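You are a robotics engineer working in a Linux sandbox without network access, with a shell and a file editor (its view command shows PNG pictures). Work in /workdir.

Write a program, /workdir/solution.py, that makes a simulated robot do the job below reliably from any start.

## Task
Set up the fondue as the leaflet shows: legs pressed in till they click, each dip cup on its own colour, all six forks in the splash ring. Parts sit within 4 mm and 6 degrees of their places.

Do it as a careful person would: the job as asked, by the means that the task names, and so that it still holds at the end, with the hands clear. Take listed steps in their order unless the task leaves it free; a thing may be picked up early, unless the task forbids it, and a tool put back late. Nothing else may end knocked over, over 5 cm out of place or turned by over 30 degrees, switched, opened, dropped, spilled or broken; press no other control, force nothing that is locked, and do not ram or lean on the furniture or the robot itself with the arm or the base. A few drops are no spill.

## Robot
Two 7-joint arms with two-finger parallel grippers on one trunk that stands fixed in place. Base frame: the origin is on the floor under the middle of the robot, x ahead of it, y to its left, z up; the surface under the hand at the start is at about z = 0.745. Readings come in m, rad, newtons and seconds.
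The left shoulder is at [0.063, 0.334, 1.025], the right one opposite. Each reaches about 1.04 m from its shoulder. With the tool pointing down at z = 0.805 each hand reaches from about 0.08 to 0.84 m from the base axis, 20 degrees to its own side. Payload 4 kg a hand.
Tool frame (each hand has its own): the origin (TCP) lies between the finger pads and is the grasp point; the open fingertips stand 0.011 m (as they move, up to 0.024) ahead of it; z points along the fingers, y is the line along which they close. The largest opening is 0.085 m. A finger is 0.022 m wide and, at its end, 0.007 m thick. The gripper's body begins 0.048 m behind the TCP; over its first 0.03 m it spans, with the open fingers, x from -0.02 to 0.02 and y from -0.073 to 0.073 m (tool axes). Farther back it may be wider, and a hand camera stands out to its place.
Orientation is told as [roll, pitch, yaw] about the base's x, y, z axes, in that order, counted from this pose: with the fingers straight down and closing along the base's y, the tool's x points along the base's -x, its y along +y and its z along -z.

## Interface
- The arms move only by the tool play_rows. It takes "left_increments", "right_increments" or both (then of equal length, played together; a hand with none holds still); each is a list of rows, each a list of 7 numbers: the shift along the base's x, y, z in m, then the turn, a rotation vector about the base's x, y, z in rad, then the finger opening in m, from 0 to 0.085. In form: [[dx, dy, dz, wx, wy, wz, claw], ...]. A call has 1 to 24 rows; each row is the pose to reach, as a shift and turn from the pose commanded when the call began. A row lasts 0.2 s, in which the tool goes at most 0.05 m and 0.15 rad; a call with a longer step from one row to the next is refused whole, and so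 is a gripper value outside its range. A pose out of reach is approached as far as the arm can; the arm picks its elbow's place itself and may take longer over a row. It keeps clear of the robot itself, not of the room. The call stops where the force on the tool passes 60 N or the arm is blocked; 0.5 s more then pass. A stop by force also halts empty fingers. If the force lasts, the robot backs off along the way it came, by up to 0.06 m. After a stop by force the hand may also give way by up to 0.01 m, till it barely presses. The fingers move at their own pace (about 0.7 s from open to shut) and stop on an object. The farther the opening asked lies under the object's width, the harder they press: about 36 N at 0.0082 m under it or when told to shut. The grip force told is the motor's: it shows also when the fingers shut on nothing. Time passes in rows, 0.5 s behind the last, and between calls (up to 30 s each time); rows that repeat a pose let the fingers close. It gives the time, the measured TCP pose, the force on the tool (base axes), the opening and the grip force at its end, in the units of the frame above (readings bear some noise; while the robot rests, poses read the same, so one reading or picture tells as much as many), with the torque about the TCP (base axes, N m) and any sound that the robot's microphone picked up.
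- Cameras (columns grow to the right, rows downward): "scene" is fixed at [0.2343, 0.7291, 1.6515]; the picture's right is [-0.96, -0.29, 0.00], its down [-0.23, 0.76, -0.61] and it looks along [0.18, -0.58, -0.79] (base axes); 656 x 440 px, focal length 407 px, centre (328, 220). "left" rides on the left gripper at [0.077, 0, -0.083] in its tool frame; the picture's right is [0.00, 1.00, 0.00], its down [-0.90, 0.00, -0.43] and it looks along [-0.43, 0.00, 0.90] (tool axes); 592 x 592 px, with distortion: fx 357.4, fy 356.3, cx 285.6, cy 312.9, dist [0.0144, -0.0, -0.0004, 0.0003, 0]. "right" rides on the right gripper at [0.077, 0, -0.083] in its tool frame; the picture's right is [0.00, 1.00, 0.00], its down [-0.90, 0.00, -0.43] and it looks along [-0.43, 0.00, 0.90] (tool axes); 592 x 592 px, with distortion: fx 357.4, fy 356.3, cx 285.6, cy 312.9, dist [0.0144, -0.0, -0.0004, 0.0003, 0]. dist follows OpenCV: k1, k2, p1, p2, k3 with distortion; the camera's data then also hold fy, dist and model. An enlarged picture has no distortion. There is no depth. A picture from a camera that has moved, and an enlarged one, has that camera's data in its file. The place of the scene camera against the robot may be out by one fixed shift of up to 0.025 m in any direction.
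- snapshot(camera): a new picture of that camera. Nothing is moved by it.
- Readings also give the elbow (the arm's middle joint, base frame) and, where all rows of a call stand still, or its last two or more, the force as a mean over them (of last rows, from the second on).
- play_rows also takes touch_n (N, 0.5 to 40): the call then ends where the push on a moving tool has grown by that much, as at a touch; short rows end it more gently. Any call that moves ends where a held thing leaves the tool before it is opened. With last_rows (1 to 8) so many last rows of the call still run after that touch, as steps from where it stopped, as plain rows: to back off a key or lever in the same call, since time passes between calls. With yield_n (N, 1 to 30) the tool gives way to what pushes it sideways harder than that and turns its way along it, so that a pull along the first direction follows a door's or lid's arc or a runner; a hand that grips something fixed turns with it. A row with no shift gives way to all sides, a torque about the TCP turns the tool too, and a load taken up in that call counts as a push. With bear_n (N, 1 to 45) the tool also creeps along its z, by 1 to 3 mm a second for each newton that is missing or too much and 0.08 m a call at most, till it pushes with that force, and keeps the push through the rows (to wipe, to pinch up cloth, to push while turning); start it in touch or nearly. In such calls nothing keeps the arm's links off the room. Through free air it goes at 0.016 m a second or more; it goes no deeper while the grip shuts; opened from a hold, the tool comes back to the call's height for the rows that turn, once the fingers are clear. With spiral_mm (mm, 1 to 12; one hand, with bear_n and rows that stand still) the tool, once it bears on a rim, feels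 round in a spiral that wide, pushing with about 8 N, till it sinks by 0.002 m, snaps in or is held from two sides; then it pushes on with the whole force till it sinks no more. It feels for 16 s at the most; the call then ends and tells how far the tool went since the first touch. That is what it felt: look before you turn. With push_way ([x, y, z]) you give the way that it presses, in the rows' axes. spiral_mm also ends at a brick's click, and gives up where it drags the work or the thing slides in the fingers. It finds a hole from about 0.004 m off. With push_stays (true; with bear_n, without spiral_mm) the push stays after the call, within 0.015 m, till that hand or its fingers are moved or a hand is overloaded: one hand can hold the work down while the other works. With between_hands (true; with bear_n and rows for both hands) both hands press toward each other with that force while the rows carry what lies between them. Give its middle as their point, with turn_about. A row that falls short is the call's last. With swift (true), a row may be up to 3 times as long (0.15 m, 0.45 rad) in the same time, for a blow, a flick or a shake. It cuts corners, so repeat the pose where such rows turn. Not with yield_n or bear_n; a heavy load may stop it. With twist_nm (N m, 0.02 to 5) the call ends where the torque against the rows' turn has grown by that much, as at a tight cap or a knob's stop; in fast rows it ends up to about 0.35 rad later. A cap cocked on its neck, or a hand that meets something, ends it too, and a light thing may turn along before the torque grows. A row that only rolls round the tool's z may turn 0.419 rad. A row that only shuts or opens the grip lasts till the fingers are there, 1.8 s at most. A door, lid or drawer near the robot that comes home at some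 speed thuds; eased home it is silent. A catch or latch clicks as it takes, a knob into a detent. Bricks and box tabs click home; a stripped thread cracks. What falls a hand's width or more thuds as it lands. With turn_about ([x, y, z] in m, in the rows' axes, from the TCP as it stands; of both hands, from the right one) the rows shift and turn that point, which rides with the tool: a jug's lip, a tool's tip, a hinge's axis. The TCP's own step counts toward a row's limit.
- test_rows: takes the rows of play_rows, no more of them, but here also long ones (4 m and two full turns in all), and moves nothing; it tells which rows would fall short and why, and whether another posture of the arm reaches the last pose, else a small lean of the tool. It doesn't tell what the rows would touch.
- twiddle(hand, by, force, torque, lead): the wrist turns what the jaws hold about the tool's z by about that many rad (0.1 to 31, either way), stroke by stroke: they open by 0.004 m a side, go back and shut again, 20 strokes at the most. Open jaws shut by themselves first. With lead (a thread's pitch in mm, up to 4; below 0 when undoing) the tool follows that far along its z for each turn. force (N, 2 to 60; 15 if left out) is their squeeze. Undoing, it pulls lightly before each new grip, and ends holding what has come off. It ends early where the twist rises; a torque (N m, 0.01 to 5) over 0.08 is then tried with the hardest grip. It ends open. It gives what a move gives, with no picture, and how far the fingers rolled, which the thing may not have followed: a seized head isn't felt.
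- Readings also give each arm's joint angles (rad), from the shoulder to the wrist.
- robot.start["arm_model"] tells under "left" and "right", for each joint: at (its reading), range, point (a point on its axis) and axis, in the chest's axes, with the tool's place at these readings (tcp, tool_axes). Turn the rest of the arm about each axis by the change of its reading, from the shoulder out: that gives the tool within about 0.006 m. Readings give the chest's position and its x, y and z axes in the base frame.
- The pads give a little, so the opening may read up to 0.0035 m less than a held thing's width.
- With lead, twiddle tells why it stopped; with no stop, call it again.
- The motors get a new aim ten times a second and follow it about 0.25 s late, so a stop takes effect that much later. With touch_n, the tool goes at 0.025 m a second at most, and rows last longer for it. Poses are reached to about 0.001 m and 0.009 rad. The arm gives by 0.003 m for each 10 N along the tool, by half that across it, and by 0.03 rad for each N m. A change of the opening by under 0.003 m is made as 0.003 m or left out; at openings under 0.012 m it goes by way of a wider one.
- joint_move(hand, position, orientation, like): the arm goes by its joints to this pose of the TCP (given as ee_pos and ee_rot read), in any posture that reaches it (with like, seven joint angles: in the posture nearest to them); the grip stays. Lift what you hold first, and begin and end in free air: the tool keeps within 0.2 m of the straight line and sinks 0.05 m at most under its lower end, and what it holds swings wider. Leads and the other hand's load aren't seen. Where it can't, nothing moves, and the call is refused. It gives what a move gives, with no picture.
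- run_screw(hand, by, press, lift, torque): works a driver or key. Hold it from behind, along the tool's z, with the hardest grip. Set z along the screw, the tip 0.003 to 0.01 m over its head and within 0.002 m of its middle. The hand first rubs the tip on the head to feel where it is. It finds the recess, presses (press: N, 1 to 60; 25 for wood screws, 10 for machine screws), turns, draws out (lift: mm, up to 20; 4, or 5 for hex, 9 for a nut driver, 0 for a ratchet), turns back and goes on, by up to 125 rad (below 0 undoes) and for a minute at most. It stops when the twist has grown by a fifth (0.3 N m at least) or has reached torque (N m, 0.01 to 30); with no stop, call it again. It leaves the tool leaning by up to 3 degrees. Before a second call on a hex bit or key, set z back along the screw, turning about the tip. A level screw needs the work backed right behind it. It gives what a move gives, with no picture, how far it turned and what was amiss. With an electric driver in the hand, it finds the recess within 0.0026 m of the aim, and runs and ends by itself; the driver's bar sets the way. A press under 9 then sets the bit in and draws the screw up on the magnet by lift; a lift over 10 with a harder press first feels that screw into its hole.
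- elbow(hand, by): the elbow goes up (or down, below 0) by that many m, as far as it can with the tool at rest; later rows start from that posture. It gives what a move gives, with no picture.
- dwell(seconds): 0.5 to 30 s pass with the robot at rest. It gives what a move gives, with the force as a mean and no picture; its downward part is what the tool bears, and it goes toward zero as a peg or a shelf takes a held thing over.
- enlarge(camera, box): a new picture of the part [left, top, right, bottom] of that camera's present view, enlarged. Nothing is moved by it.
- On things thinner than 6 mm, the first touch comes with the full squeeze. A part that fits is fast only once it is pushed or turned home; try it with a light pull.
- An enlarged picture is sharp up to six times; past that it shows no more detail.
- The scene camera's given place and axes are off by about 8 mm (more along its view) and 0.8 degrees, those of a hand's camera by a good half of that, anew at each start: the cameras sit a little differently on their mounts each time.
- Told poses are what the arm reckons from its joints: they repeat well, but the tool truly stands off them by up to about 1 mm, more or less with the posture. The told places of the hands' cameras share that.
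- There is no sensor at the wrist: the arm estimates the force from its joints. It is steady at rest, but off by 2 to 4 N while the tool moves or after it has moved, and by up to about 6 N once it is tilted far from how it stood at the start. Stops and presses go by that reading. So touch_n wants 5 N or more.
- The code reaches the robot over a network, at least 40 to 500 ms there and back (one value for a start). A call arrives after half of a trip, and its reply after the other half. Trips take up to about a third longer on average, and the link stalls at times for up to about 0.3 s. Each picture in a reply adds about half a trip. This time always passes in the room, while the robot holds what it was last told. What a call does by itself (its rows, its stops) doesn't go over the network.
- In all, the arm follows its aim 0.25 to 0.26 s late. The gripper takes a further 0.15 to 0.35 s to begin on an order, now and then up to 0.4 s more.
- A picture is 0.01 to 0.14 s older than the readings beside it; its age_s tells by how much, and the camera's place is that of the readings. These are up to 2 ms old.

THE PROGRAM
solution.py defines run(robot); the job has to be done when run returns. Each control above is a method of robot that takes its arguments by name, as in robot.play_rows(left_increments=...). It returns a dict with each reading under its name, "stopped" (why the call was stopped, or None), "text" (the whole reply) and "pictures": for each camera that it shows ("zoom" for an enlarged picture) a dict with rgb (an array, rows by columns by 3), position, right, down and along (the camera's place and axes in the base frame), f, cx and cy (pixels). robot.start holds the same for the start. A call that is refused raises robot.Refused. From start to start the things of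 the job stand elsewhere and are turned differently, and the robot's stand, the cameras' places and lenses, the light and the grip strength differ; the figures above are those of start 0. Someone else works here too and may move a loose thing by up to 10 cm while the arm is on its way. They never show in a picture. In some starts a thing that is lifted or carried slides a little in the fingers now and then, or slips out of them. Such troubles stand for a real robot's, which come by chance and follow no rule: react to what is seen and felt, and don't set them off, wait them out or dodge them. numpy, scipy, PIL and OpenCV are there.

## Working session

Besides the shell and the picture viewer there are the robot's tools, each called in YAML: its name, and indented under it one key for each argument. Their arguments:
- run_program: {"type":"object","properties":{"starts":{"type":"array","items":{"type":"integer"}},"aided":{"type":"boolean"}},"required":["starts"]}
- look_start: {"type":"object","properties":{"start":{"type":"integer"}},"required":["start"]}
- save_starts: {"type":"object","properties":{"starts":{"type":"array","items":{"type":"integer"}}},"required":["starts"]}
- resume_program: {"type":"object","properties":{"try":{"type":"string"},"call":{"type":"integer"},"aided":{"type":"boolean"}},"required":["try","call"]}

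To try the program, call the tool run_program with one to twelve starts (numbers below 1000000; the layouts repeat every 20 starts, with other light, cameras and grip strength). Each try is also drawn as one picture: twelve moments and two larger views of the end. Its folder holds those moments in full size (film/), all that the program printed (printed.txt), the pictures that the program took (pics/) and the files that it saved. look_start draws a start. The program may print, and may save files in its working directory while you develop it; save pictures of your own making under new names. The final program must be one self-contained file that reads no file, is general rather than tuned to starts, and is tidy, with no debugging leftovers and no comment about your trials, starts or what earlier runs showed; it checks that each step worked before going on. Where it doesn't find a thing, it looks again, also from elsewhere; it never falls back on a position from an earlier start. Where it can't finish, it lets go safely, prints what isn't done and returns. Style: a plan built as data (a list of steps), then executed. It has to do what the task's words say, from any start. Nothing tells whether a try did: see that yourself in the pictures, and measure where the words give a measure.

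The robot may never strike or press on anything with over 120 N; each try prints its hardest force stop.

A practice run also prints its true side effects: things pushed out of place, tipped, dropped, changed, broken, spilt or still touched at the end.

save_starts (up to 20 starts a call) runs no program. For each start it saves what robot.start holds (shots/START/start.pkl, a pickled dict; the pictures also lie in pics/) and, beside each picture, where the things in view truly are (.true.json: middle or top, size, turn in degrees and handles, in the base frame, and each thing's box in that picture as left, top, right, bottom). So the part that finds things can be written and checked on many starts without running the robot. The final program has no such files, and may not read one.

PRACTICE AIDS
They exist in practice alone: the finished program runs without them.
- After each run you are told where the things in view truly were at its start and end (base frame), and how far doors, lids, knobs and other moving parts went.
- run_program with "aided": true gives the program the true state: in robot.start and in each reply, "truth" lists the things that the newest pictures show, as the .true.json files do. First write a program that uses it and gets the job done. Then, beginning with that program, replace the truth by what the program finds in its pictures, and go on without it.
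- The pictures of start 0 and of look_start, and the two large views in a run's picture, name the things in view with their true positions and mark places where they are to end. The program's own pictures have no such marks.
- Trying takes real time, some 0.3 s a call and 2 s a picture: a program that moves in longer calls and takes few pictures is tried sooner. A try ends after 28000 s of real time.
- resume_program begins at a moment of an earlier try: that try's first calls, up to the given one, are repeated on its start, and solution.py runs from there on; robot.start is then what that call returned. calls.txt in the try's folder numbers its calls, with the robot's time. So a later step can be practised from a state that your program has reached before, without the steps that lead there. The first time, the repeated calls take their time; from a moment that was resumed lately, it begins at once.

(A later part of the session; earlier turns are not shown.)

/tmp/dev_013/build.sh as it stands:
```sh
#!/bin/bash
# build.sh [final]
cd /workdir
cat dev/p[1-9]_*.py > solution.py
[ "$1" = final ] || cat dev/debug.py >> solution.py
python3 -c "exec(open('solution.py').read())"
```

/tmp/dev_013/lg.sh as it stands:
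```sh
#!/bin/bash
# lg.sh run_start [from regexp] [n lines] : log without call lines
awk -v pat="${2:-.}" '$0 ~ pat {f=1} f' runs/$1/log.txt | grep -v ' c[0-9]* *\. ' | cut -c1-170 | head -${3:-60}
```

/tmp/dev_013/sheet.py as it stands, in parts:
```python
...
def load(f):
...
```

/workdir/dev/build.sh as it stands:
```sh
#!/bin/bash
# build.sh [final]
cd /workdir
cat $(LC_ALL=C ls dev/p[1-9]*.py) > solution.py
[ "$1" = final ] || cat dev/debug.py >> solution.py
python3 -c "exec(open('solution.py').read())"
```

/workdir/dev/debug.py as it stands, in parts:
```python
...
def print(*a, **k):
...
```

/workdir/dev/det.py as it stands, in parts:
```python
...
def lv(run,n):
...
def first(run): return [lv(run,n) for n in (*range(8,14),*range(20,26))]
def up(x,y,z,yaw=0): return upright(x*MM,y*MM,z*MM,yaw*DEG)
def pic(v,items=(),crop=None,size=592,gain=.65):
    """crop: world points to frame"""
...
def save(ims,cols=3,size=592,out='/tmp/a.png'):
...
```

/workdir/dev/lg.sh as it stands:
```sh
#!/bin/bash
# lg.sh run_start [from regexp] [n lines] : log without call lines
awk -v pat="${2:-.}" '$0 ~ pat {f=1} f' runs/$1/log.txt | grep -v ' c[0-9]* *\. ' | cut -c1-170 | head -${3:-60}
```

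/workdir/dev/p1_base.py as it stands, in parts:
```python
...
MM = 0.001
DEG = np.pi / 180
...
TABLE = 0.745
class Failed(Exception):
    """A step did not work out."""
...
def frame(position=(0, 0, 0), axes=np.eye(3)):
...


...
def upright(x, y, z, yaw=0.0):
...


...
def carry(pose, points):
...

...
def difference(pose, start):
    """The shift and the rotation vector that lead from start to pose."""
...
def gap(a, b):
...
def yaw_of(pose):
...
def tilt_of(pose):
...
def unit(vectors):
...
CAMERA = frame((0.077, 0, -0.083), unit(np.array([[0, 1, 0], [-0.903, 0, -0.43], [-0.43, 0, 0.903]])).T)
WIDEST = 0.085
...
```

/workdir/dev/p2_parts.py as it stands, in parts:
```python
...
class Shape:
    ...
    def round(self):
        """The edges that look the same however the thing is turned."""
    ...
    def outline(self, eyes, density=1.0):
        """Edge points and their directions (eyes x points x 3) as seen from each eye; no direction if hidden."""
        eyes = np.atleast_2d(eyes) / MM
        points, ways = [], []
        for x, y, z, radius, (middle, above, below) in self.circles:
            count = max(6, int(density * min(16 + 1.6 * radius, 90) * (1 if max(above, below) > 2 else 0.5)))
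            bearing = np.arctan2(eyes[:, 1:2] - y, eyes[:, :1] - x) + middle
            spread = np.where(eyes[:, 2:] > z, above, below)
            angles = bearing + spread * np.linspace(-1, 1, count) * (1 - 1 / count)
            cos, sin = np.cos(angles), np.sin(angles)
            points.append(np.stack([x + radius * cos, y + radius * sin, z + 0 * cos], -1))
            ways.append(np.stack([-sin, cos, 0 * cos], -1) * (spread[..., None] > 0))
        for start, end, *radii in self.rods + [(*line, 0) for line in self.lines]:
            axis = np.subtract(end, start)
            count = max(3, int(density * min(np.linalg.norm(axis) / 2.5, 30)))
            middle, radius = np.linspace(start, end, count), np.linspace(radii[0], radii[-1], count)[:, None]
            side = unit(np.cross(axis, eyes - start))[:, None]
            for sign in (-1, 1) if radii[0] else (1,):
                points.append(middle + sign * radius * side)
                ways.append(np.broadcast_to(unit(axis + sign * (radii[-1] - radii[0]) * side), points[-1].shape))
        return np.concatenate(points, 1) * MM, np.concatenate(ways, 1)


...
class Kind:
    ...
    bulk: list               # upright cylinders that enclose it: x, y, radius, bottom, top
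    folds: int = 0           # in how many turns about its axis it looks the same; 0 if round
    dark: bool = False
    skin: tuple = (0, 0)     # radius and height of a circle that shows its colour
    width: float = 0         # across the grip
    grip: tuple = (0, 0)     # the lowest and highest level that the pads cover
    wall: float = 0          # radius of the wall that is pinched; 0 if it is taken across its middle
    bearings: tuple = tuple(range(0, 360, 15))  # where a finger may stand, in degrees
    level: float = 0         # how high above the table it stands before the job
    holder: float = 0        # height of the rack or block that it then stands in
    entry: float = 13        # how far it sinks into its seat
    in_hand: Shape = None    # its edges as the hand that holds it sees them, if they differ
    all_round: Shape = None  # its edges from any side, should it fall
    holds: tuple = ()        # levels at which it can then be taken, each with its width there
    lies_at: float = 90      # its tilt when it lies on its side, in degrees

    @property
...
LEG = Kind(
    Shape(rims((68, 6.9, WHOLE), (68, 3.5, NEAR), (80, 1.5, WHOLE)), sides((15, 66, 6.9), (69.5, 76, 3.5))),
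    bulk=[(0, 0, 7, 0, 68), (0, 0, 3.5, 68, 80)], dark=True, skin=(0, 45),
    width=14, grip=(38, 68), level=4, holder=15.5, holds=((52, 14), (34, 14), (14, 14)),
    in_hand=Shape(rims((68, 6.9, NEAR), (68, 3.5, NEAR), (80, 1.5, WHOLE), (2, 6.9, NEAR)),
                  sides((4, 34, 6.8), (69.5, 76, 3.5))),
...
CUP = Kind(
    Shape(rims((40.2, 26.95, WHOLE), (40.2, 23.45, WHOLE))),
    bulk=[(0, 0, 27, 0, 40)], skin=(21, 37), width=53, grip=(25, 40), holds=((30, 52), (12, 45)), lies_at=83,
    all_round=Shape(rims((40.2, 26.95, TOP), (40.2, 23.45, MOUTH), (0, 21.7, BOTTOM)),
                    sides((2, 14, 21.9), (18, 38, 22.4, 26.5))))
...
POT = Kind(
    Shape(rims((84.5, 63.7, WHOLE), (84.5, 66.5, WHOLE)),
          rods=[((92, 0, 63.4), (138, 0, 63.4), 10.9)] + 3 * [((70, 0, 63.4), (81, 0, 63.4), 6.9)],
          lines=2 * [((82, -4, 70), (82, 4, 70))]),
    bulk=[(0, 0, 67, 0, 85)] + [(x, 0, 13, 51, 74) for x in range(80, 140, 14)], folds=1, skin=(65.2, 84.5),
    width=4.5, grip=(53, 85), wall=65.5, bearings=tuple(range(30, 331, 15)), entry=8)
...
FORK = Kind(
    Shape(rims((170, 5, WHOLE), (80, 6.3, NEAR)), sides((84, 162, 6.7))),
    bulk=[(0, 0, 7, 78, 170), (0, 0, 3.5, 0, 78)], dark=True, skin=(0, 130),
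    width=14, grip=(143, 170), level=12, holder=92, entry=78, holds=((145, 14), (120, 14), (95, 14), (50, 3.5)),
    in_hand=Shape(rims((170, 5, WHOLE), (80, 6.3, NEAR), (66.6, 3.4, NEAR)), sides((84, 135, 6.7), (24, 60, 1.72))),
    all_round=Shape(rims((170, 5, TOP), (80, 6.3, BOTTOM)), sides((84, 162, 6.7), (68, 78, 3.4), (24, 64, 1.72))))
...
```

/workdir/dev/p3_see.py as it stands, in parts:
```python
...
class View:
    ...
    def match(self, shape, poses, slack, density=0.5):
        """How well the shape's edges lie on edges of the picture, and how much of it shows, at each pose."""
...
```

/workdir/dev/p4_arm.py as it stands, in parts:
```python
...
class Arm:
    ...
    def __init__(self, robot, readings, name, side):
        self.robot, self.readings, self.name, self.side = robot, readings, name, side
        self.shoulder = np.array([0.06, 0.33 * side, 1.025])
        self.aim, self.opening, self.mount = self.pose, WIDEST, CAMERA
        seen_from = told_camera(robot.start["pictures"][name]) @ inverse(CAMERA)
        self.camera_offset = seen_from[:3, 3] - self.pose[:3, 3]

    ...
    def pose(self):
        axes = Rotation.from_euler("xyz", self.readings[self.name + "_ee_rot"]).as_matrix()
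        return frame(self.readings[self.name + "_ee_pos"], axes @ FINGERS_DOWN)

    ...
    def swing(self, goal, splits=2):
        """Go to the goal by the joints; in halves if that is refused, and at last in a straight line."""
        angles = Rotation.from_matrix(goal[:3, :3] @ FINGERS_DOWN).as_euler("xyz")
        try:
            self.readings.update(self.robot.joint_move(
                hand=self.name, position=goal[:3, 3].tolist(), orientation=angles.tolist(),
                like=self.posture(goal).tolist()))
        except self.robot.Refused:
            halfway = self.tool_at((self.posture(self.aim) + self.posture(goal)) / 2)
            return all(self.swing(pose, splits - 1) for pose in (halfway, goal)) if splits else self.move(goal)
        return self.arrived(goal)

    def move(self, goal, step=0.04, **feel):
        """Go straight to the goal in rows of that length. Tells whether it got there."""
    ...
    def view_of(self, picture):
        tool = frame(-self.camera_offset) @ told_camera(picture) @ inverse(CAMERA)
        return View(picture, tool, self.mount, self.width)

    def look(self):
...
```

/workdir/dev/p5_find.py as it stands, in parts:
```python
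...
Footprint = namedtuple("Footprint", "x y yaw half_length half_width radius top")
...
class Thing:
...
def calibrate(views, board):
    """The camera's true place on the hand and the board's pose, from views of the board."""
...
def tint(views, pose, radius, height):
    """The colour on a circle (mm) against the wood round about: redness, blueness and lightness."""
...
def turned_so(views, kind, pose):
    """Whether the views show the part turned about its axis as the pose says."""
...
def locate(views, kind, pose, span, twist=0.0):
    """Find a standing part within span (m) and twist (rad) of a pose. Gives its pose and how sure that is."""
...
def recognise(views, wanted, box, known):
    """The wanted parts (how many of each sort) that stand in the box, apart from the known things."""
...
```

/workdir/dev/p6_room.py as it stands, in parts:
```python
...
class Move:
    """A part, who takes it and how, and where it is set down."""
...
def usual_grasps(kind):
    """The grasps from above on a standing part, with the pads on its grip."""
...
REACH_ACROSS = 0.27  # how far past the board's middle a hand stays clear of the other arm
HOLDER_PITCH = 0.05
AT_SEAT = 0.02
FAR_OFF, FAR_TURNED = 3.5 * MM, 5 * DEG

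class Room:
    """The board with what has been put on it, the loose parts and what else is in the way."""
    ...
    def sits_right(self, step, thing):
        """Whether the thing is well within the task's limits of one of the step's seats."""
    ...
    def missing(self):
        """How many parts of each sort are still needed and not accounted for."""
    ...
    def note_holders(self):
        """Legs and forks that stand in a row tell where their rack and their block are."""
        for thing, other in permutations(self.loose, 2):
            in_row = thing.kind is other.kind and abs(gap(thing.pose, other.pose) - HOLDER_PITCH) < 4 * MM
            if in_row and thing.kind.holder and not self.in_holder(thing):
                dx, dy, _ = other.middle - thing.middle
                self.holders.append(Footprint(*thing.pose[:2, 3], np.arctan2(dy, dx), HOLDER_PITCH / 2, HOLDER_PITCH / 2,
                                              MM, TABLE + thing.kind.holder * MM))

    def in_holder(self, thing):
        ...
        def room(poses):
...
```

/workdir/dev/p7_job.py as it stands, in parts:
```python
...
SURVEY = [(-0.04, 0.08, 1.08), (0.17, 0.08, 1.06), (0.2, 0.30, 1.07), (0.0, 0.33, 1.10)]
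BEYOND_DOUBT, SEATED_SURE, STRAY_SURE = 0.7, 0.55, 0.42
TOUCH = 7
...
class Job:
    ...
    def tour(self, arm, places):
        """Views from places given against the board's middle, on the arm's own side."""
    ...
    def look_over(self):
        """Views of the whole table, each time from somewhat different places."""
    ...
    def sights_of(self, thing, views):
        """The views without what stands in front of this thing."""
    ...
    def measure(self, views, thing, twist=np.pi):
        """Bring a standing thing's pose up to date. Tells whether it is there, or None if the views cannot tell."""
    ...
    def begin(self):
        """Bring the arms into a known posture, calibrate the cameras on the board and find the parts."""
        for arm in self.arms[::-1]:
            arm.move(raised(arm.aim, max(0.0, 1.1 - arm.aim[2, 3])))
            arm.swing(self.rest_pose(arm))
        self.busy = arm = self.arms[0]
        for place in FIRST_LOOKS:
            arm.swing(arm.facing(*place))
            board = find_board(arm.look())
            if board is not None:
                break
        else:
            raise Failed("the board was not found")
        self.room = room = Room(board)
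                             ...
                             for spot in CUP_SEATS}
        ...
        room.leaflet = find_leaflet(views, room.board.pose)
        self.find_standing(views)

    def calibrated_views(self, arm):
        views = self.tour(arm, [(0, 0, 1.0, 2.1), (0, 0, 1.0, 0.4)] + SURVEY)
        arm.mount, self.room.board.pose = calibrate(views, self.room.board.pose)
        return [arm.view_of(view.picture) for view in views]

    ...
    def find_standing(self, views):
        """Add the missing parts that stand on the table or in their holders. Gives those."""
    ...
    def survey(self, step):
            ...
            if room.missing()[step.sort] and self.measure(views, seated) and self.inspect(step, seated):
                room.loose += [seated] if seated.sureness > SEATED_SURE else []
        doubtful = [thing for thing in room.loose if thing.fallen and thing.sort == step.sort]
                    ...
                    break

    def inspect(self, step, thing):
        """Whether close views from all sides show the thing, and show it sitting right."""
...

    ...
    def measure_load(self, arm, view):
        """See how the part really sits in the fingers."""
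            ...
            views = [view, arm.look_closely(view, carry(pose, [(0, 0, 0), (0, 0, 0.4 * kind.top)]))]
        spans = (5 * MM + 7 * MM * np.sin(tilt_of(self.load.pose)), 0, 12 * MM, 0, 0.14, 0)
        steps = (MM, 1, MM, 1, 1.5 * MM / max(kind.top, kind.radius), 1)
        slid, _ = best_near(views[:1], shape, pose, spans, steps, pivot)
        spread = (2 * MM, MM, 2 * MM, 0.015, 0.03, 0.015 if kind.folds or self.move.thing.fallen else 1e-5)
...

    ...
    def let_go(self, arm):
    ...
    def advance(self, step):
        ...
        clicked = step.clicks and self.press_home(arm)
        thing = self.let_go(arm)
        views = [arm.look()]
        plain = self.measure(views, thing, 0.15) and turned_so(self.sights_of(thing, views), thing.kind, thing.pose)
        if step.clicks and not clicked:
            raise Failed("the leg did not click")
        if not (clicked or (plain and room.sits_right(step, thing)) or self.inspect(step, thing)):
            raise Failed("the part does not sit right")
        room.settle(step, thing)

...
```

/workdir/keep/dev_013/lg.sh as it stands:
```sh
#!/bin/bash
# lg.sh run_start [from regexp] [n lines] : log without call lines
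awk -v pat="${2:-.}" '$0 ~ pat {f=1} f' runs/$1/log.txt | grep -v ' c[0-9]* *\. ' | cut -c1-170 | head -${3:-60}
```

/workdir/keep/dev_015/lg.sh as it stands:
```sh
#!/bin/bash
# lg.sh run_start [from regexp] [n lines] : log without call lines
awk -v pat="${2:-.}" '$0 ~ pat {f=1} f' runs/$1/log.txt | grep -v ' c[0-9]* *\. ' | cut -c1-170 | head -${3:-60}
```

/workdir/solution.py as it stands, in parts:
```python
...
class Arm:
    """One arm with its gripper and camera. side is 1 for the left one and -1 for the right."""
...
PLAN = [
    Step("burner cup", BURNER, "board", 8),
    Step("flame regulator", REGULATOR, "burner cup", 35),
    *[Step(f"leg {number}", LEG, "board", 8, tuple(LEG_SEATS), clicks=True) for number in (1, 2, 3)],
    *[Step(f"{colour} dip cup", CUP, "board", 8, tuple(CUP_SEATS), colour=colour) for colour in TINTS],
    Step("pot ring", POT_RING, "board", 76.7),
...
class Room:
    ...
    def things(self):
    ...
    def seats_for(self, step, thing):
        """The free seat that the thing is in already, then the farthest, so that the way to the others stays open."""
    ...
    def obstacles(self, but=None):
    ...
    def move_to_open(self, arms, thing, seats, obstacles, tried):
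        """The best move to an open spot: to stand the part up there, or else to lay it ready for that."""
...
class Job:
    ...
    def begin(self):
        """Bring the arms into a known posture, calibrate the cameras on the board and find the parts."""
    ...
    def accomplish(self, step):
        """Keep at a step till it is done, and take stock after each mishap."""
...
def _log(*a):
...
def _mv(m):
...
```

View /tmp/a.png

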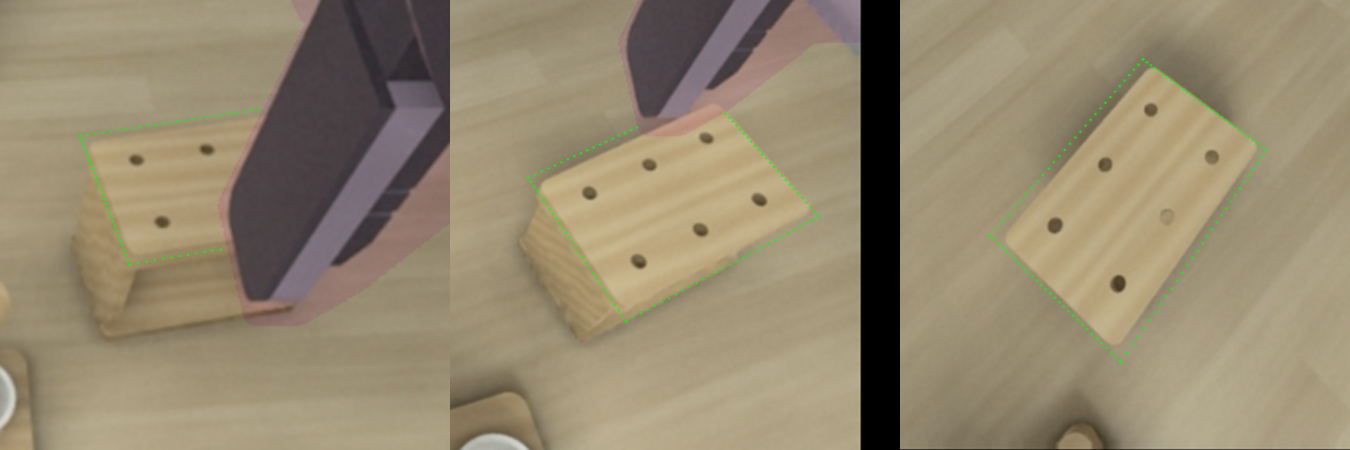

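```bash
cd /workdir; for s in 20 21 22 23 24 25 26 27; do grep -m1 STOCK runs/016_start$s/log.txt | sed 's/([-0-9,]* s0/ /g; s/)//g' | cut -c14-260; done; grep -m1 STOCK runs/016_start21/log.txt;  cat > /tmp/v.py <<'EOF'
exec(open('dev/det.py').read()); sys.path.insert(0,'dev')
run='016_start21'; V=first(run); ims=[]
for p in (up(208.8,404.4,757),up(491.5,-147,757)):
  k=0
  for v in V:
    s,sh=v.match(FORK.shape,p[None],MM)
    if sh[0]>.3:
        print(v.n,s,sh); k+=1
        if k<5: ims.append(pic(v,[(FORK.shape,p)],carry(p,[(x,y,z) for x in(-.03,.03) for y in(-.03,.03) for z in(.06,.18)])))
  see=[v for v in V if v.match(FORK.shape,p[None],MM)[1][0]>.3]
  q,su=locate(see,FORK,p,3*MM,np.pi); print(q[:3,3],su,tint(see,q,*FORK.skin))
save(ims,4,350)
EOF
python3 /tmp/v.py
```

```text
OCK 17.4s 8 25 new: BUR .94 FOR .84 CUPw .79 FOR .78 CUPb .75 FOR .74 LEG .74 FOR .74 CUPy .73 POT .73 LEG .72 LEG .71 FOR .71 REG .69 CUPg .69 POT .66 FOR .59 SPL .59 | old:
OCK 18.3s 8 25 new: CUPb .92 CUPw .89 CUPy .88 BUR .86 FOR .82 REG .77 FOR .76 CUPg .75 FOR .75 FOR .74 FOR .72 POT .69 POT .67 LEG .65 LEG .64 SPL .61 LEG .61 FOR .40 | old:
OCK 18.6s 8 25 new: CUPy .87 CUPb .86 FOR .85 BUR .84 CUPw .82 FOR .81 FOR .78 REG .78 POT .77 FOR .77 LEG .75 LEG .74 FOR .72 CUPg .71 LEG .70 SPL .69 POT .68 FOR .59 | old:
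OCK 17.7s 8 25 new: BUR .94 CUPy .91 CUPb .88 CUPg .79 FOR .79 REG .79 FOR .78 FOR .76 POT .76 FOR .76 FOR .75 CUPw .74 LEG .74 FOR .73 LEG .73 LEG .72 POT .69 SPL .66 | old:
OCK 18.5s 8 25 new: CUPw .80 FOR .80 BUR .79 FOR .76 CUPb .75 FOR .73 LEG .68 FOR .68 CUPy .64 FOR .64 POT .63 CUPg .62 LEG .62 REG .60 FOR .56 SPL .53 LEG .49 POT .45 | old:
OCK 17.3s 8 25 new: CUPy .90 BUR .89 FOR .88 CUPb .86 FOR .85 FOR .85 CUPg .82 FOR .82 FOR .81 POT .80 LEG .80 LEG .79 REG .78 FOR .75 CUPw .73 POT .73 LEG .72 SPL .72 | old:
OCK 18.8s 8 25 new: FOR .87 FOR .84 FOR .81 POT .80 BUR .78 CUPw .78 FOR .77 POT .77 FOR .73 FOR .73 LEG .72 REG .71 CUPb .70 CUPy .68 CUPg .67 LEG .66 LEG .65 SPL .61 | old:
OCK 18.0s 8 25 new: BUR .93 CUPw .91 CUPy .86 FOR .82 FOR .82 CUPb .81 FOR .78 FOR .74 REG .72 FOR .72 POT .72 CUPg .70 LEG .69 LEG .69 LEG .67 POT .67 SPL .65 FOR .62 | old:
  61.3 c32 STOCK 18.3s 8 25 new: CUPb(473,399 s0.92) CUPw(540,45 s0.89) CUPy(638,73 s0.88) BUR(250,394 s0.86) FOR(544,-235 s0.82) REG(376,392 s0.77) FOR(543,-190 s0.76) CUPg(617,167 s0.75) FOR(541,-145 s0.75) FOR(494,-237 s0.74) FOR(493,-192 s0.72) POT(366,608 s0.69) POT(366,-148 s0.67) LEG(524,279 s0.65) LEG(573,281 s0.64) SPL(597,547 s0.61) LEG(624,284 s0.61) FOR(209,404 s0.40) | old:
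8 [0.] [0.41]
10 [0.36] [0.6]
[0.21 0.4  0.76] 0.3986608418548042 [ 0.22 -0.25 -0.97]
20 [0.42] [0.49]
23 [0.29] [0.38]
24 [-0.19] [1.]
25 [0.68] [1.]
[ 0.49 -0.15  0.76] 0.5045948715646903 [-0.11  0.3  -1.12]
```

View /tmp/a.png

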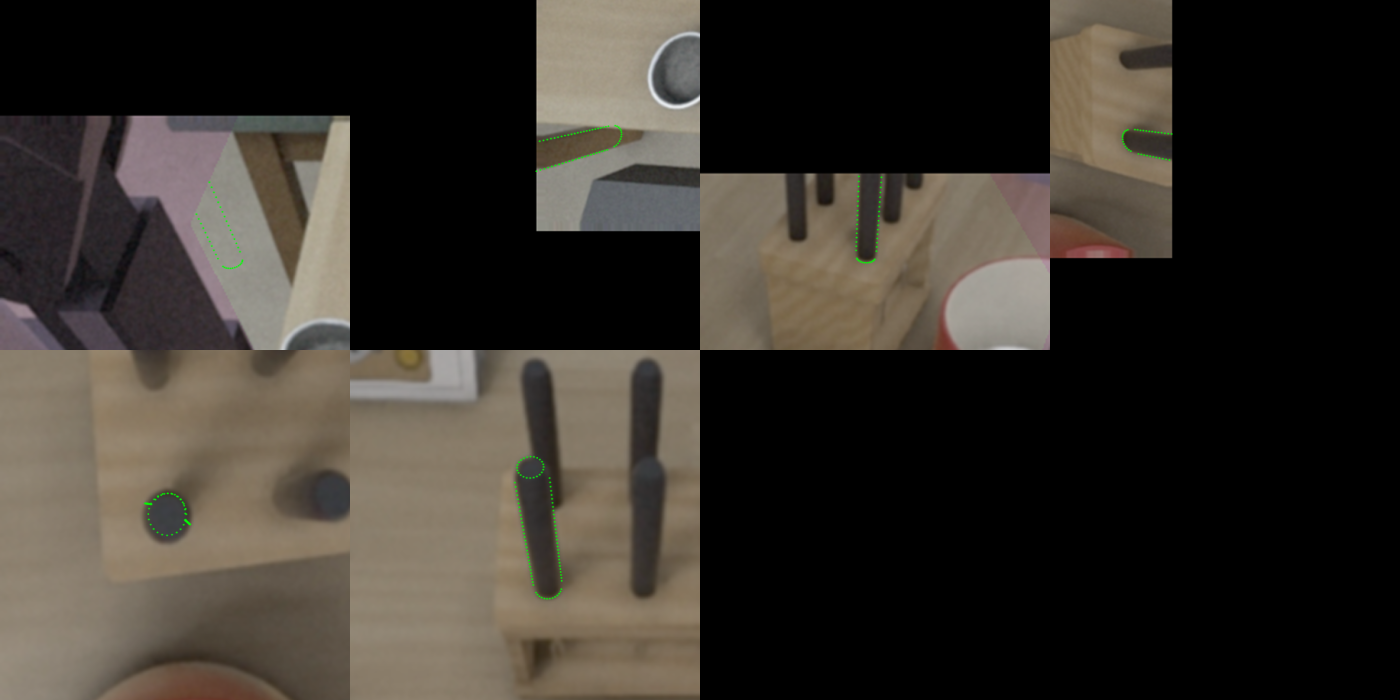

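```bash
cd /workdir; cat > dev/sub.py <<'EOF'
def sub(f, a, b):
    f = '/workdir/dev/' + f; s = open(f).read(); assert s.count(a) == 1, (f, a, s.count(a))
    open(f, 'w').write(s.replace(a, b))
EOF
python3 - <<'EOF'
import sys; sys.path.insert(0,'dev'); from sub import sub
f='p2_parts.py'
sub(f,'''            side = unit(np.cross(axis, eyes - start))[:, None]
            for sign in (-1, 1) if radii[0] else (1,):
                points.append(middle + sign * radius * side)
                ways.append(np.broadcast_to(unit(axis + sign * (radii[-1] - radii[0]) * side), points[-1].shape))
''','''            side = np.cross(unit(axis), eyes - start)[:, None]
            side, shown = unit(side), np.linalg.norm(side, axis=2, keepdims=True) > 2 * radius
            for sign in (-1, 1) if radii[0] else (1,):
                points.append(middle + sign * radius * side)
                ways.append(unit(axis + sign * (radii[-1] - radii[0]) * side) * shown)
''')
sub(f,"    level: float = 0         # how high","    sway: float = 0          # how far it may tilt sideways between the pads, in rad\n    level: float = 0         # how high")
sub(f,"    bulk=[(0, 0, 27, 0, 40)], skin=(21, 37), width=53, grip=(25, 40), holds=((30, 52), (12, 45)), lies_at=83,\n",
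      "    bulk=[(0, 0, 27, 0, 40)], skin=(21, 37), width=53, grip=(25, 40), sway=0.15,\n    holds=((30, 52), (12, 45)), lies_at=83,\n")

f='p4_arm.py'
sub(f,'''        self.aim, self.opening, self.mount = self.pose, WIDEST, CAMERA
''','''        self.error = np.zeros(3)  # how far the tool stands from where the arm reckons it to be
        self.aim, self.opening, self.mount = self.pose, WIDEST, CAMERA
''')
sub(f,'''frame(self.readings[self.name + "_ee_pos"], axes''','''frame(self.readings[self.name + "_ee_pos"] + self.error, axes''')
sub(f,"position=goal[:3, 3].tolist()","position=(goal[:3, 3] - self.error).tolist()")
sub(f,"tool = frame(-self.camera_offset) @","tool = frame(self.error - self.camera_offset) @")

f='p6_room.py'
sub(f,"HOLDER_PITCH = 0.05\n","")
sub(f,"3.5 * MM, 5 * DEG","3.5 * MM, 4 * DEG")
sub(f,'''            in_row = thing.kind is other.kind and abs(gap(thing.pose, other.pose) - HOLDER_PITCH) < 4 * MM
''','''            in_row = thing.kind is other.kind and 0.04 < gap(thing.pose, other.pose) < 0.055
''')
sub(f,'''                self.holders.append(Footprint(*thing.pose[:2, 3], np.arctan2(dy, dx), HOLDER_PITCH / 2, HOLDER_PITCH / 2,
                                              MM, TABLE + thing.kind.holder * MM))
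''','''                top = TABLE + thing.kind.holder * MM
                self.holders.append(Footprint(*thing.pose[:2, 3], np.arctan2(dy, dx), 0.023, 0.023, 0.002, top))
''')

f='p7_job.py'
sub(f,"BEYOND_DOUBT, SEATED_SURE, STRAY_SURE = 0.7, 0.55, 0.42","BEYOND_DOUBT, PLAIN, STRAY_SURE = 0.7, 0.55, 0.42")
sub(f,"seated.sureness > SEATED_SURE","seated.sureness > PLAIN")
sub(f,'''        self.find_standing(views)

    def calibrated_views(self, arm):
        views = self.tour(arm, [(0, 0, 1.0, 2.1), (0, 0, 1.0, 0.4)] + SURVEY)
        arm.mount, self.room.board.pose = calibrate(views, self.room.board.pose)
        return''','''        room.loose = [thing for thing in self.find_standing(views) if thing.sureness > PLAIN]
        if room.missing():
            self.find_standing(self.look_over())

    def calibrated_views(self, arm):
        """Calibrate the arm's camera. The second arm is also made to agree with the first on the board's place."""
        views, board = self.tour(arm, [(0, 0, 1.0, 2.1), (0, 0, 1.0, 0.4)] + SURVEY), self.room.board
        arm.mount, pose = calibrate(views, board.pose)
        if arm is self.arms[0]:
            board.pose = pose
        else:
            arm.error = difference(board.pose, pose)[0]
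            arm.aim = frame(arm.error) @ arm.aim
        return''')
sub(f,'''        spans = (5 * MM + 7 * MM * np.sin(tilt_of(self.load.pose)), 0, 12 * MM, 0, 0.14, 0)
        steps = (MM, 1, MM, 1, 1.5 * MM / max(kind.top, kind.radius), 1)
''','''        spans = (5 * MM + 7 * MM * np.sin(tilt_of(self.load.pose)), 0, 12 * MM, kind.sway, 0.14, 0)
        steps = (MM, 1, MM, *[1.5 * MM / max(kind.top, kind.radius)] * 3)
''')
sub(f,'''        thing = self.let_go(arm)
        views = [arm.look()]
        plain = self.measure(views, thing, 0.15) and turned_so(self.sights_of(thing, views), thing.kind, thing.pose)
        if step.clicks and not clicked:
            raise Failed("the leg did not click")
        if not (clicked or (plain and room.sits_right(step, thing)) or self.inspect(step, thing)):
            raise Failed("the part does not sit right")
''','''        thing = self.let_go(arm)
        if step.clicks and not clicked:
            raise Failed("the leg did not click")
        thing.pose = upright(*thing.pose[:2, 3], move.goal[2, 3], yaw_of(thing.pose))
        if not (self.glance(step, thing) or clicked or self.inspect(step, thing)):
            raise Failed("the part does not sit right")
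''')
sub(f,'''    def inspect(self, step, thing):''','''    def glance(self, step, thing):
        """Whether one view plainly shows the thing sitting right. How the pot is turned takes more than one."""
        if thing.kind is POT:
            return False
        views, before = [self.busy.look()], thing.pose
        if self.measure(views, thing, 0.15) and thing.sureness > PLAIN and self.room.sits_right(step, thing):
            return turned_so(self.sights_of(thing, views), thing.kind, thing.pose)
        thing.pose = before
        return False

    def inspect(self, step, thing):''')
EOF
dev/build.sh; cat > /tmp/v.py <<'EOF'
exec(open('dev/det.py').read()); exec(open('dev/p7_job.py').read())
run='016_start21'; V=first(run); room=Room(up(377,148,745,-91.5))
t=time.time(); F=recognise(V,room.missing(),room.table,[]); print(time.time()-t,[(round(f.pose[0,3]*1e3),round(f.pose[1,3]*1e3),round(f.sureness,2)) for f in F if f.kind in(FORK,LEG)])
v=lv('016_start24',48); job=Job.__new__(Job)
g=[g for g in usual_grasps(CUP)][1]; job.load=Thing(CUP,inverse(g.pose)); job.move=Move(thing=Thing(CUP,np.eye(4)))
class A: width=.0517
_b=better_fit
def better_fit(*a):
    r=_b(*a); print(r[1]); return r
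t=time.time(); job.measure_load(A,v); print(time.time()-t,difference(job.load.pose@g.pose,np.eye(4))[1]/DEG)
EOF
python3 /tmp/v.py
```

```text
19.05918025970459 [(544, -235, np.float64(0.82)), (543, -190, np.float64(0.76)), (541, -145, np.float64(0.75)), (495, -237, np.float64(0.73)), (493, -192, np.float64(0.7)), (491, -147, np.float64(0.68)), (573, 281, np.float64(0.65)), (524, 279, np.float64(0.64)), (624, 284, np.float64(0.61))]
1.0
0.20078277587890625 [ 7.51 -0.32  0.02]
```

```bash
cd /workdir
dev/build.sh; (echo "_SEED = 1"; cat dev/slips.py; cat <<'EOF'
_CHANCE = {k: 0 for k in _CHANCE}
PLAN_ALL = PLAN
_ex = Job.execute
def _execute(s, plan):
    s.begin()
    for step in plan[2:5]:
        _CHANCE[LEG] = 1 if step.name == 'leg 3' else 0
        s.accomplish(step)
Job.execute = _execute
_mv0 = Arm.move
def _move(s, goal, step=0.04, **feel):
    if feel.get('touch_n') == 20 and len(_J[0].room.placed) < 3: feel['touch_n'] = 4
    return _mv0(s, goal, step, **feel)
Arm.move = _move
_ch = Job.choose; _ONCE = []
def _choose(s, step, things):
    if things and things[0].fallen and not _ONCE:
        _ONCE.append(1); t = things[0]; room = s.room; rg = rescue_grasps
        globals()['rescue_grasps'] = lambda kind, holds: rg(kind, holds) if len(holds) == 1 else []
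        m = room.move_to_open(s.arms, t, room.seats_for(step, t), room.obstacles(but=t), [])
        globals()['rescue_grasps'] = rg
        if m.cost < np.inf: _log('ENDGRASP', _mv(m)); return m
    return _ch(s, step, things)
Job.choose = _choose
EOF
) >> solution.py; python3 -c "exec(open('solution.py').read())"
```

```text
(no output)
```

run_program:
  starts: [1,4,7]
  aided: true

```text
start 1: the program ran to its end; ended at 354 s after 149 calls; force stops 0; side effects: none; picture: runs/017_start1/film.png
truly, at the start (base frame, m): fondue board middle [0.378, 0.148, 0.755], turned -92.0 degrees; burner cup middle [0.25, 0.394, 0.762], turned -174.0 degrees; flame regulator middle [0.376, 0.392, 0.756], turned -8.0 degrees; pot ring middle [0.355, 0.604, 0.751], turned 110.0 degrees; fondue pot middle [0.354, -0.185, 0.787], turned -108.0 degrees; splash ring middle [0.597, 0.547, 0.756], turned -2.0 degrees; fondue fork middle [0.492, -0.146, 0.842], turned -88.0 degrees; fondue fork middle [0.493, -0.191, 0.842], turned -88.0 degrees; fondue fork middle [0.495, -0.236, 0.842], turned -88.0 degrees; fondue fork middle [0.542, -0.145, 0.842], turned -88.0 degrees; fondue fork middle [0.543, -0.189, 0.842], turned -88.0 degrees; fondue fork middle [0.545, -0.234, 0.842], turned -88.0 degrees; green dip cup middle [0.617, 0.167, 0.765], turned 35.0 degrees; yellow dip cup middle [0.638, 0.074, 0.765], turned 0.0 degrees; blue dip cup middle [0.474, 0.4, 0.765], turned 82.0 degrees; white dip cup middle [0.541, 0.046, 0.765], turned -77.0 degrees
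truly, at the end (base frame, m): fondue board middle [0.378, 0.148, 0.755], turned -91.0 degrees; burner cup middle [0.25, 0.394, 0.762], turned -174.0 degrees; flame regulator middle [0.376, 0.392, 0.756], turned -8.0 degrees; pot ring middle [0.355, 0.604, 0.751], turned 110.0 degrees; fondue pot middle [0.354, -0.185, 0.787], turned -108.0 degrees; splash ring middle [0.597, 0.547, 0.756], turned -2.0 degrees; fondue fork middle [0.492, -0.146, 0.842], turned -88.0 degrees; fondue fork middle [0.493, -0.191, 0.842], turned -88.0 degrees; fondue fork middle [0.495, -0.236, 0.842], turned -88.0 degrees; fondue fork middle [0.542, -0.145, 0.842], turned -88.0 degrees; fondue fork middle [0.543, -0.189, 0.842], turned -88.0 degrees; fondue fork middle [0.545, -0.234, 0.842], turned -88.0 degrees; green dip cup middle [0.617, 0.167, 0.765], turned 35.0 degrees; yellow dip cup middle [0.638, 0.074, 0.765], turned 0.0 degrees; blue dip cup middle [0.474, 0.4, 0.765], turned 82.0 degrees; white dip cup middle [0.541, 0.046, 0.765], turned -77.0 degrees
leg 3: the part has slipped out of the fingers
Not done: burner cup, flame regulator, white dip cup, blue dip cup, yellow dip cup, green dip cup, pot ring, pot, splash ring, fork 1, fork 2, fork 3, fork 4, fork 5, fork 6

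start 4: the program ran to its end; ended at 359 s after 147 calls; force stops 0; side effects: none; picture: runs/017_start4/film.png
truly, at the start (base frame, m): fondue board middle [0.459, 0.1, 0.755], turned -86.0 degrees; burner cup middle [0.354, 0.406, 0.762], turned 37.0 degrees; flame regulator middle [0.451, 0.325, 0.756], turned -122.0 degrees; pot ring middle [0.362, 0.566, 0.751], turned -5.0 degrees; fondue pot middle [0.378, -0.335, 0.787], turned -78.0 degrees; splash ring middle [0.58, 0.478, 0.756], turned 49.0 degrees; fondue fork middle [0.518, -0.181, 0.842], turned -93.0 degrees; fondue fork middle [0.516, -0.225, 0.842], turned -93.0 degrees; fondue fork middle [0.514, -0.27, 0.842], turned -93.0 degrees; fondue fork middle [0.568, -0.183, 0.842], turned -93.0 degrees; fondue fork middle [0.566, -0.228, 0.842], turned -93.0 degrees; fondue fork middle [0.564, -0.273, 0.842], turned -93.0 degrees; green dip cup middle [0.294, 0.059, 0.765], turned 25.0 degrees; yellow dip cup middle [0.615, 0.157, 0.765], turned -88.0 degrees; blue dip cup middle [0.654, -0.064, 0.765], turned -163.0 degrees; white dip cup middle [0.657, -0.227, 0.765], turned -62.0 degrees
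truly, at the end (base frame, m): fondue board middle [0.46, 0.099, 0.755], turned -86.0 degrees; burner cup middle [0.354, 0.406, 0.762], turned 37.0 degrees; flame regulator middle [0.451, 0.325, 0.756], turned -122.0 degrees; pot ring middle [0.362, 0.566, 0.751], turned -5.0 degrees; fondue pot middle [0.378, -0.335, 0.787], turned -78.0 degrees; splash ring middle [0.58, 0.478, 0.756], turned 49.0 degrees; fondue fork middle [0.518, -0.181, 0.842], turned -93.0 degrees; fondue fork middle [0.516, -0.225, 0.842], turned -93.0 degrees; fondue fork middle [0.514, -0.27, 0.842], turned -93.0 degrees; fondue fork middle [0.568, -0.183, 0.842], turned -93.0 degrees; fondue fork middle [0.566, -0.228, 0.842], turned -93.0 degrees; fondue fork middle [0.564, -0.273, 0.842], turned -93.0 degrees; green dip cup middle [0.294, 0.059, 0.765], turned 25.0 degrees; yellow dip cup middle [0.615, 0.163, 0.765], turned -92.0 degrees; blue dip cup middle [0.654, -0.064, 0.765], turned -163.0 degrees; white dip cup middle [0.657, -0.227, 0.765], turned -62.0 degrees
leg 3: the part has slipped out of the fingers
Not done: burner cup, flame regulator, white dip cup, blue dip cup, yellow dip cup, green dip cup, pot ring, pot, splash ring, fork 1, fork 2, fork 3, fork 4, fork 5, fork 6

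start 7: the program ran to its end; ended at 301 s after 133 calls; force stops 0; side effects: none; picture: runs/017_start7/film.png
truly, at the start (base frame, m): fondue board middle [0.482, -0.059, 0.755], turned -94.0 degrees; burner cup middle [0.34, 0.162, 0.762], turned 24.0 degrees; flame regulator middle [0.451, 0.165, 0.756], turned -106.0 degrees; pot ring middle [0.369, 0.329, 0.751], turned -21.0 degrees; fondue pot middle [0.371, -0.379, 0.787], turned -92.0 degrees; splash ring middle [0.637, 0.342, 0.756], turned -71.0 degrees; fondue fork middle [0.495, -0.342, 0.842], turned -85.0 degrees; fondue fork middle [0.499, -0.387, 0.842], turned -85.0 degrees; fondue fork middle [0.502, -0.431, 0.842], turned -85.0 degrees; fondue fork middle [0.545, -0.338, 0.842], turned -85.0 degrees; fondue fork middle [0.549, -0.383, 0.842], turned -85.0 degrees; fondue fork middle [0.552, -0.428, 0.842], turned -85.0 degrees; green dip cup middle [0.674, -0.153, 0.765], turned 142.0 degrees; yellow dip cup middle [0.742, 0.178, 0.765], turned 67.0 degrees; blue dip cup middle [0.678, -0.001, 0.765], turned 158.0 degrees; white dip cup middle [0.664, -0.312, 0.765], turned -151.0 degrees
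truly, at the end (base frame, m): fondue board middle [0.483, -0.059, 0.755], turned -94.0 degrees; burner cup middle [0.34, 0.162, 0.762], turned 24.0 degrees; flame regulator middle [0.451, 0.165, 0.756], turned -106.0 degrees; pot ring middle [0.369, 0.329, 0.751], turned -21.0 degrees; fondue pot middle [0.371, -0.379, 0.787], turned -92.0 degrees; splash ring middle [0.637, 0.342, 0.756], turned -71.0 degrees; fondue fork middle [0.495, -0.342, 0.842], turned -85.0 degrees; fondue fork middle [0.499, -0.387, 0.842], turned -85.0 degrees; fondue fork middle [0.502, -0.431, 0.842], turned -85.0 degrees; fondue fork middle [0.545, -0.338, 0.842], turned -85.0 degrees; fondue fork middle [0.549, -0.383, 0.842], turned -85.0 degrees; fondue fork middle [0.552, -0.428, 0.842], turned -85.0 degrees; green dip cup middle [0.674, -0.153, 0.765], turned 142.0 degrees; yellow dip cup middle [0.742, 0.178, 0.765], turned 67.0 degrees; blue dip cup middle [0.678, -0.001, 0.765], turned 158.0 degrees; white dip cup middle [0.664, -0.312, 0.765], turned -151.0 degrees
leg 3: the part has slipped out of the fingers
Not done: burner cup, flame regulator, white dip cup, blue dip cup, yellow dip cup, green dip cup, pot ring, pot, splash ring, fork 1, fork 2, fork 3, fork 4, fork 5, fork 6
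```

```bash
cd /workdir; cat > dev/lc.sh <<'EOF'
#!/bin/bash
# lc.sh run_start regexp n [skip]: log with call lines, shortened
awk -v pat="$2" '$0 ~ pat {f=1} f' runs/$1/log.txt | head -$3 | tail -n +$((${4:-0}+1)) | sed -E 's/; the commanded pose[^"]*"//; s/q3.*q7 [-0-9.]*//; s/\((left|right) hand\): the force on the tool changed by as much as was asked//; s/ +/ /g; s/play_ //' | cut -c1-${5:-150}
EOF
chmod +x dev/lc.sh; dev/lc.sh 017_start1 'STEP leg 1' 26 11; for s in 1 4 7; do echo; grep -c snap runs/017_start$s/log.txt; dev/lg.sh 017_start$s 'PRINT leg 3' 40 | grep -v -E "review|lies 8|STOCK|host" | cut -c1-150; done
```

```text
 108.1 c43 host 0.95 0.96 [377.2 148.6 745. ] yaw -91.4 tilt 0.0 
 108.1 c44 . l [338.3 83.7 834.7] F [-0.7, -0.8, 0.7] w 14.0 
 110.7 c45 . l {'touch_n': 7} [338.3 83.6 816.4] F [-0.8, -0.2, 0.7] w 14.0 ["stopped in row 10 ]
 113.4 c46 . l {'touch_n': 4} [338.4 83.5 816.4] F [-0.5, -0.3, 0.3] w 14.0 ["stopped in row 3 ]
 114.9 c47 . l [338.4 83.5 816.4] F [-0.5, -0.5, -0.3] w 34.6 
 116.3 c48 . l [338. 83.9 852.6] F [0.9, 0.3, -1.1] w 34.6 
 118.0 c49 . l [337.9 84. 852.2] F [1.1, 0.4, -1.0] w 6.8 
 119.6 c50 . l {'touch_n': 24} [338.6 83.7 845.2] F [-0.1, -2.1, 0.1] w 6.8 ['heard: snap', "stopped in row 14 ]
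 123.2 c50 let go at [337.2 83.7 755.3] yaw -31.6 tilt 0.2 level 10.3
 123.2 c51 . l [337.6 83.4 845.4] F [-0.3, -1.9, 1.0] w 33.8 
 124.6 c52 . l [338. 83.6 927.9] F [-0.3, -1.2, 0.6] w 33.8 
 126.5 c53 inspect LEG True sure 0.81 off [ 0.5 -0.2 -0.1] tilt 0.3 [29]
 126.5 c53 STEP leg 2 0.1s [523.7 279.1 749. ] yaw 0.0 tilt 0.0 left cost 0.2 lean 0->0 w 14 seat [340.8 215.3 753. ] yaw -16.4 tilt 0.0
 126.5 c54 . joint l [524. 279. 892.9] F [-2.0, -0.8, 0.7] w 33.8 
 129.6 c55 locate LEG sure 0.75 d [-0.3 0.4 0. ] dyaw -0.0 [523.4 279.5 749. ] yaw 0.0 tilt 0.0 [30]

3
 176.1 c80 PRINT leg 3: the part has slipped out of the fingers
 241.7 c106    lies 4 views 43 1.5s [508.5 152.3 752. ] -> [508.5 152.1 752.2] yaw -82 tilt 89.8 sure 0.79 [43, 44, 45, 46]
 241.7 c106 ENDGRASP right cost 9.0 lean 0->15 w 80 OPEN [ 721.9 -191.5  751.9] yaw -45.0 tilt 90.0
 262.2 c116    load 0.73 0.72 slid [ 0.7 -0.3 -0.1] turned deg [0.5 0.1 0.3] foot [ 0.9 -0.4 -0.4] [47, 48]
 267.7 c118    let go at [ 722.4 -190.8  752.9] yaw -44.4 tilt 90.1 level 7.9
 303.9 c131    lies 4 views 49 1.6s [ 698.4 -214.9  752.8] -> [ 692.3 -211.2  752.1] yaw 45 tilt 90.3 sure 0.62 [49, 50, 51, 52]
 303.9 c131 STEP leg 3 0.0s [ 716.2 -187.1  752.3] yaw 45.3 tilt 90.3 right cost 4.1 lean 30->60 w 14 seat [453.2 145.8 753. ] yaw 118.6 tilt 0.0
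 336.9 c142    load 0.76 0.54 slid [-0.  -0.6 -0.7] turned deg [0.2 0.3 0.2] foot [ 0.2 -1.  -0.4] [53, 54]
 345.9 c145    let go at [453.  146.7 755.5] yaw 118.5 tilt 0.2 level 10.5
 349.1 c148    inspect LEG  True sure 0.92 off [ 0.6 -0.9  0.6]  tilt 0.5 [55]
 353.8 c149 PRINT Not done: burner cup, flame regulator, white dip cup, blue dip cup, yellow dip cup, green dip cup, pot ring, pot, splash ring, fork 
 353.8 c149 peak MB 347 cpu 50

3
 170.0 c79 PRINT leg 3: the part has slipped out of the fingers
 233.2 c105    lies 4 views 43 1.6s [610.5 129.5 753.2] -> [610.7 129.7 752.2] yaw 5 tilt 89.8 sure 0.69 [43, 44, 45, 46]
 233.2 c105 ENDGRASP left cost 10.8 lean 0->15 w 80 OPEN [724.7 574.7 751.9] yaw 45.0 tilt 90.0
 271.3 c116    load 0.67 0.72 slid [ 0.1 -0.4 -0.1] turned deg [-1.   0.  -0.6] foot [ 0.5 -0.2 -0.8] [47, 48]
 276.2 c118    let go at [724.8 574.5 752.9] yaw 43.5 tilt 90.4 level 7.9
 307.1 c129    lies 4 views 49 1.6s [700.8 598.6 752.6] -> [701.6 598.1 752. ] yaw 134 tilt 89.7 sure 0.82 [49, 50, 51, 52]
 307.1 c129 STEP leg 3 0.0s [725.3 573.8 751.8] yaw 134.4 tilt 89.7 left cost 2.2 lean 45->45 w 14 seat [535.7 104.5 753. ] yaw 63.9 tilt 0.0
 330.5 c140    load 0.73 0.67 slid [ 0.8 -0.2 -0.8] turned deg [ 0.1 -0.3 -0.2] foot [ 0.5 -0.2 -1. ] [53, 54]
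 338.8 c143    let go at [536.1 104.1 755.1] yaw 63.8 tilt 0.1 level 10.1
 342.8 c146    inspect LEG  True sure 0.92 off [-0.8  0.1  0.3]  tilt 0.5 [55]
 358.5 c147 PRINT Not done: burner cup, flame regulator, white dip cup, blue dip cup, yellow dip cup, green dip cup, pot ring, pot, splash ring, fork 
 358.5 c147 peak MB 336 cpu 48

3
 186.3 c78 PRINT leg 3: the part has slipped out of the fingers
 241.8 c104    lies 4 views 43 1.5s [464.1  36.  783. ] -> [464.1  36.1 799.5] yaw -36 tilt 0.1 sure 0.87 [43, 44, 45, 46]
 241.8 c104 STEP leg 3 0.1s [464.   36.1 765.5] yaw -36.2 tilt 0.1 right cost 0.0 lean 0->0 w 14 seat [449.3   9.2 753. ] yaw -33.6 tilt 0.0
 247.2 c107    locate LEG sure 0.73 d [ 0.4 -0.   0. ] dyaw 0.0 [464.5  36.1 765.5] yaw -36.2 tilt 0.1 [47]
 257.9 c114    load 0.63 0.84 slid [ 3.6  0.6 -0.6] turned deg [-0.2 -0.4 -0. ] foot [ 3.2  0.8 -0.6] [48, 49]
 263.1 c119    load 0.85 0.85 slid [ 0.2  0.  -0.3] turned deg [-0.1 -0.1  0. ] foot [ 0.2  0.1 -0.3] [50, 51]
 268.5 c124    load 0.85 0.85 slid [ 0.4 -0.  -0.4] turned deg [ 0.1 -0.2  0. ] foot [ 0.2 -0.1 -0.4] [52, 53]
 282.2 c128    let go at [453.3   6.7 755.1] yaw -33.9 tilt 0.8 level 10.1
 285.8 c131    inspect LEG  True sure 0.83 off [0.3 0.1 0.3]  tilt 0.1 [54]
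 300.8 c133 PRINT Not done: burner cup, flame regulator, white dip cup, blue dip cup, yellow dip cup, green dip cup, pot ring, pot, splash ring, fork 
 300.8 c133 peak MB 333 cpu 36
```

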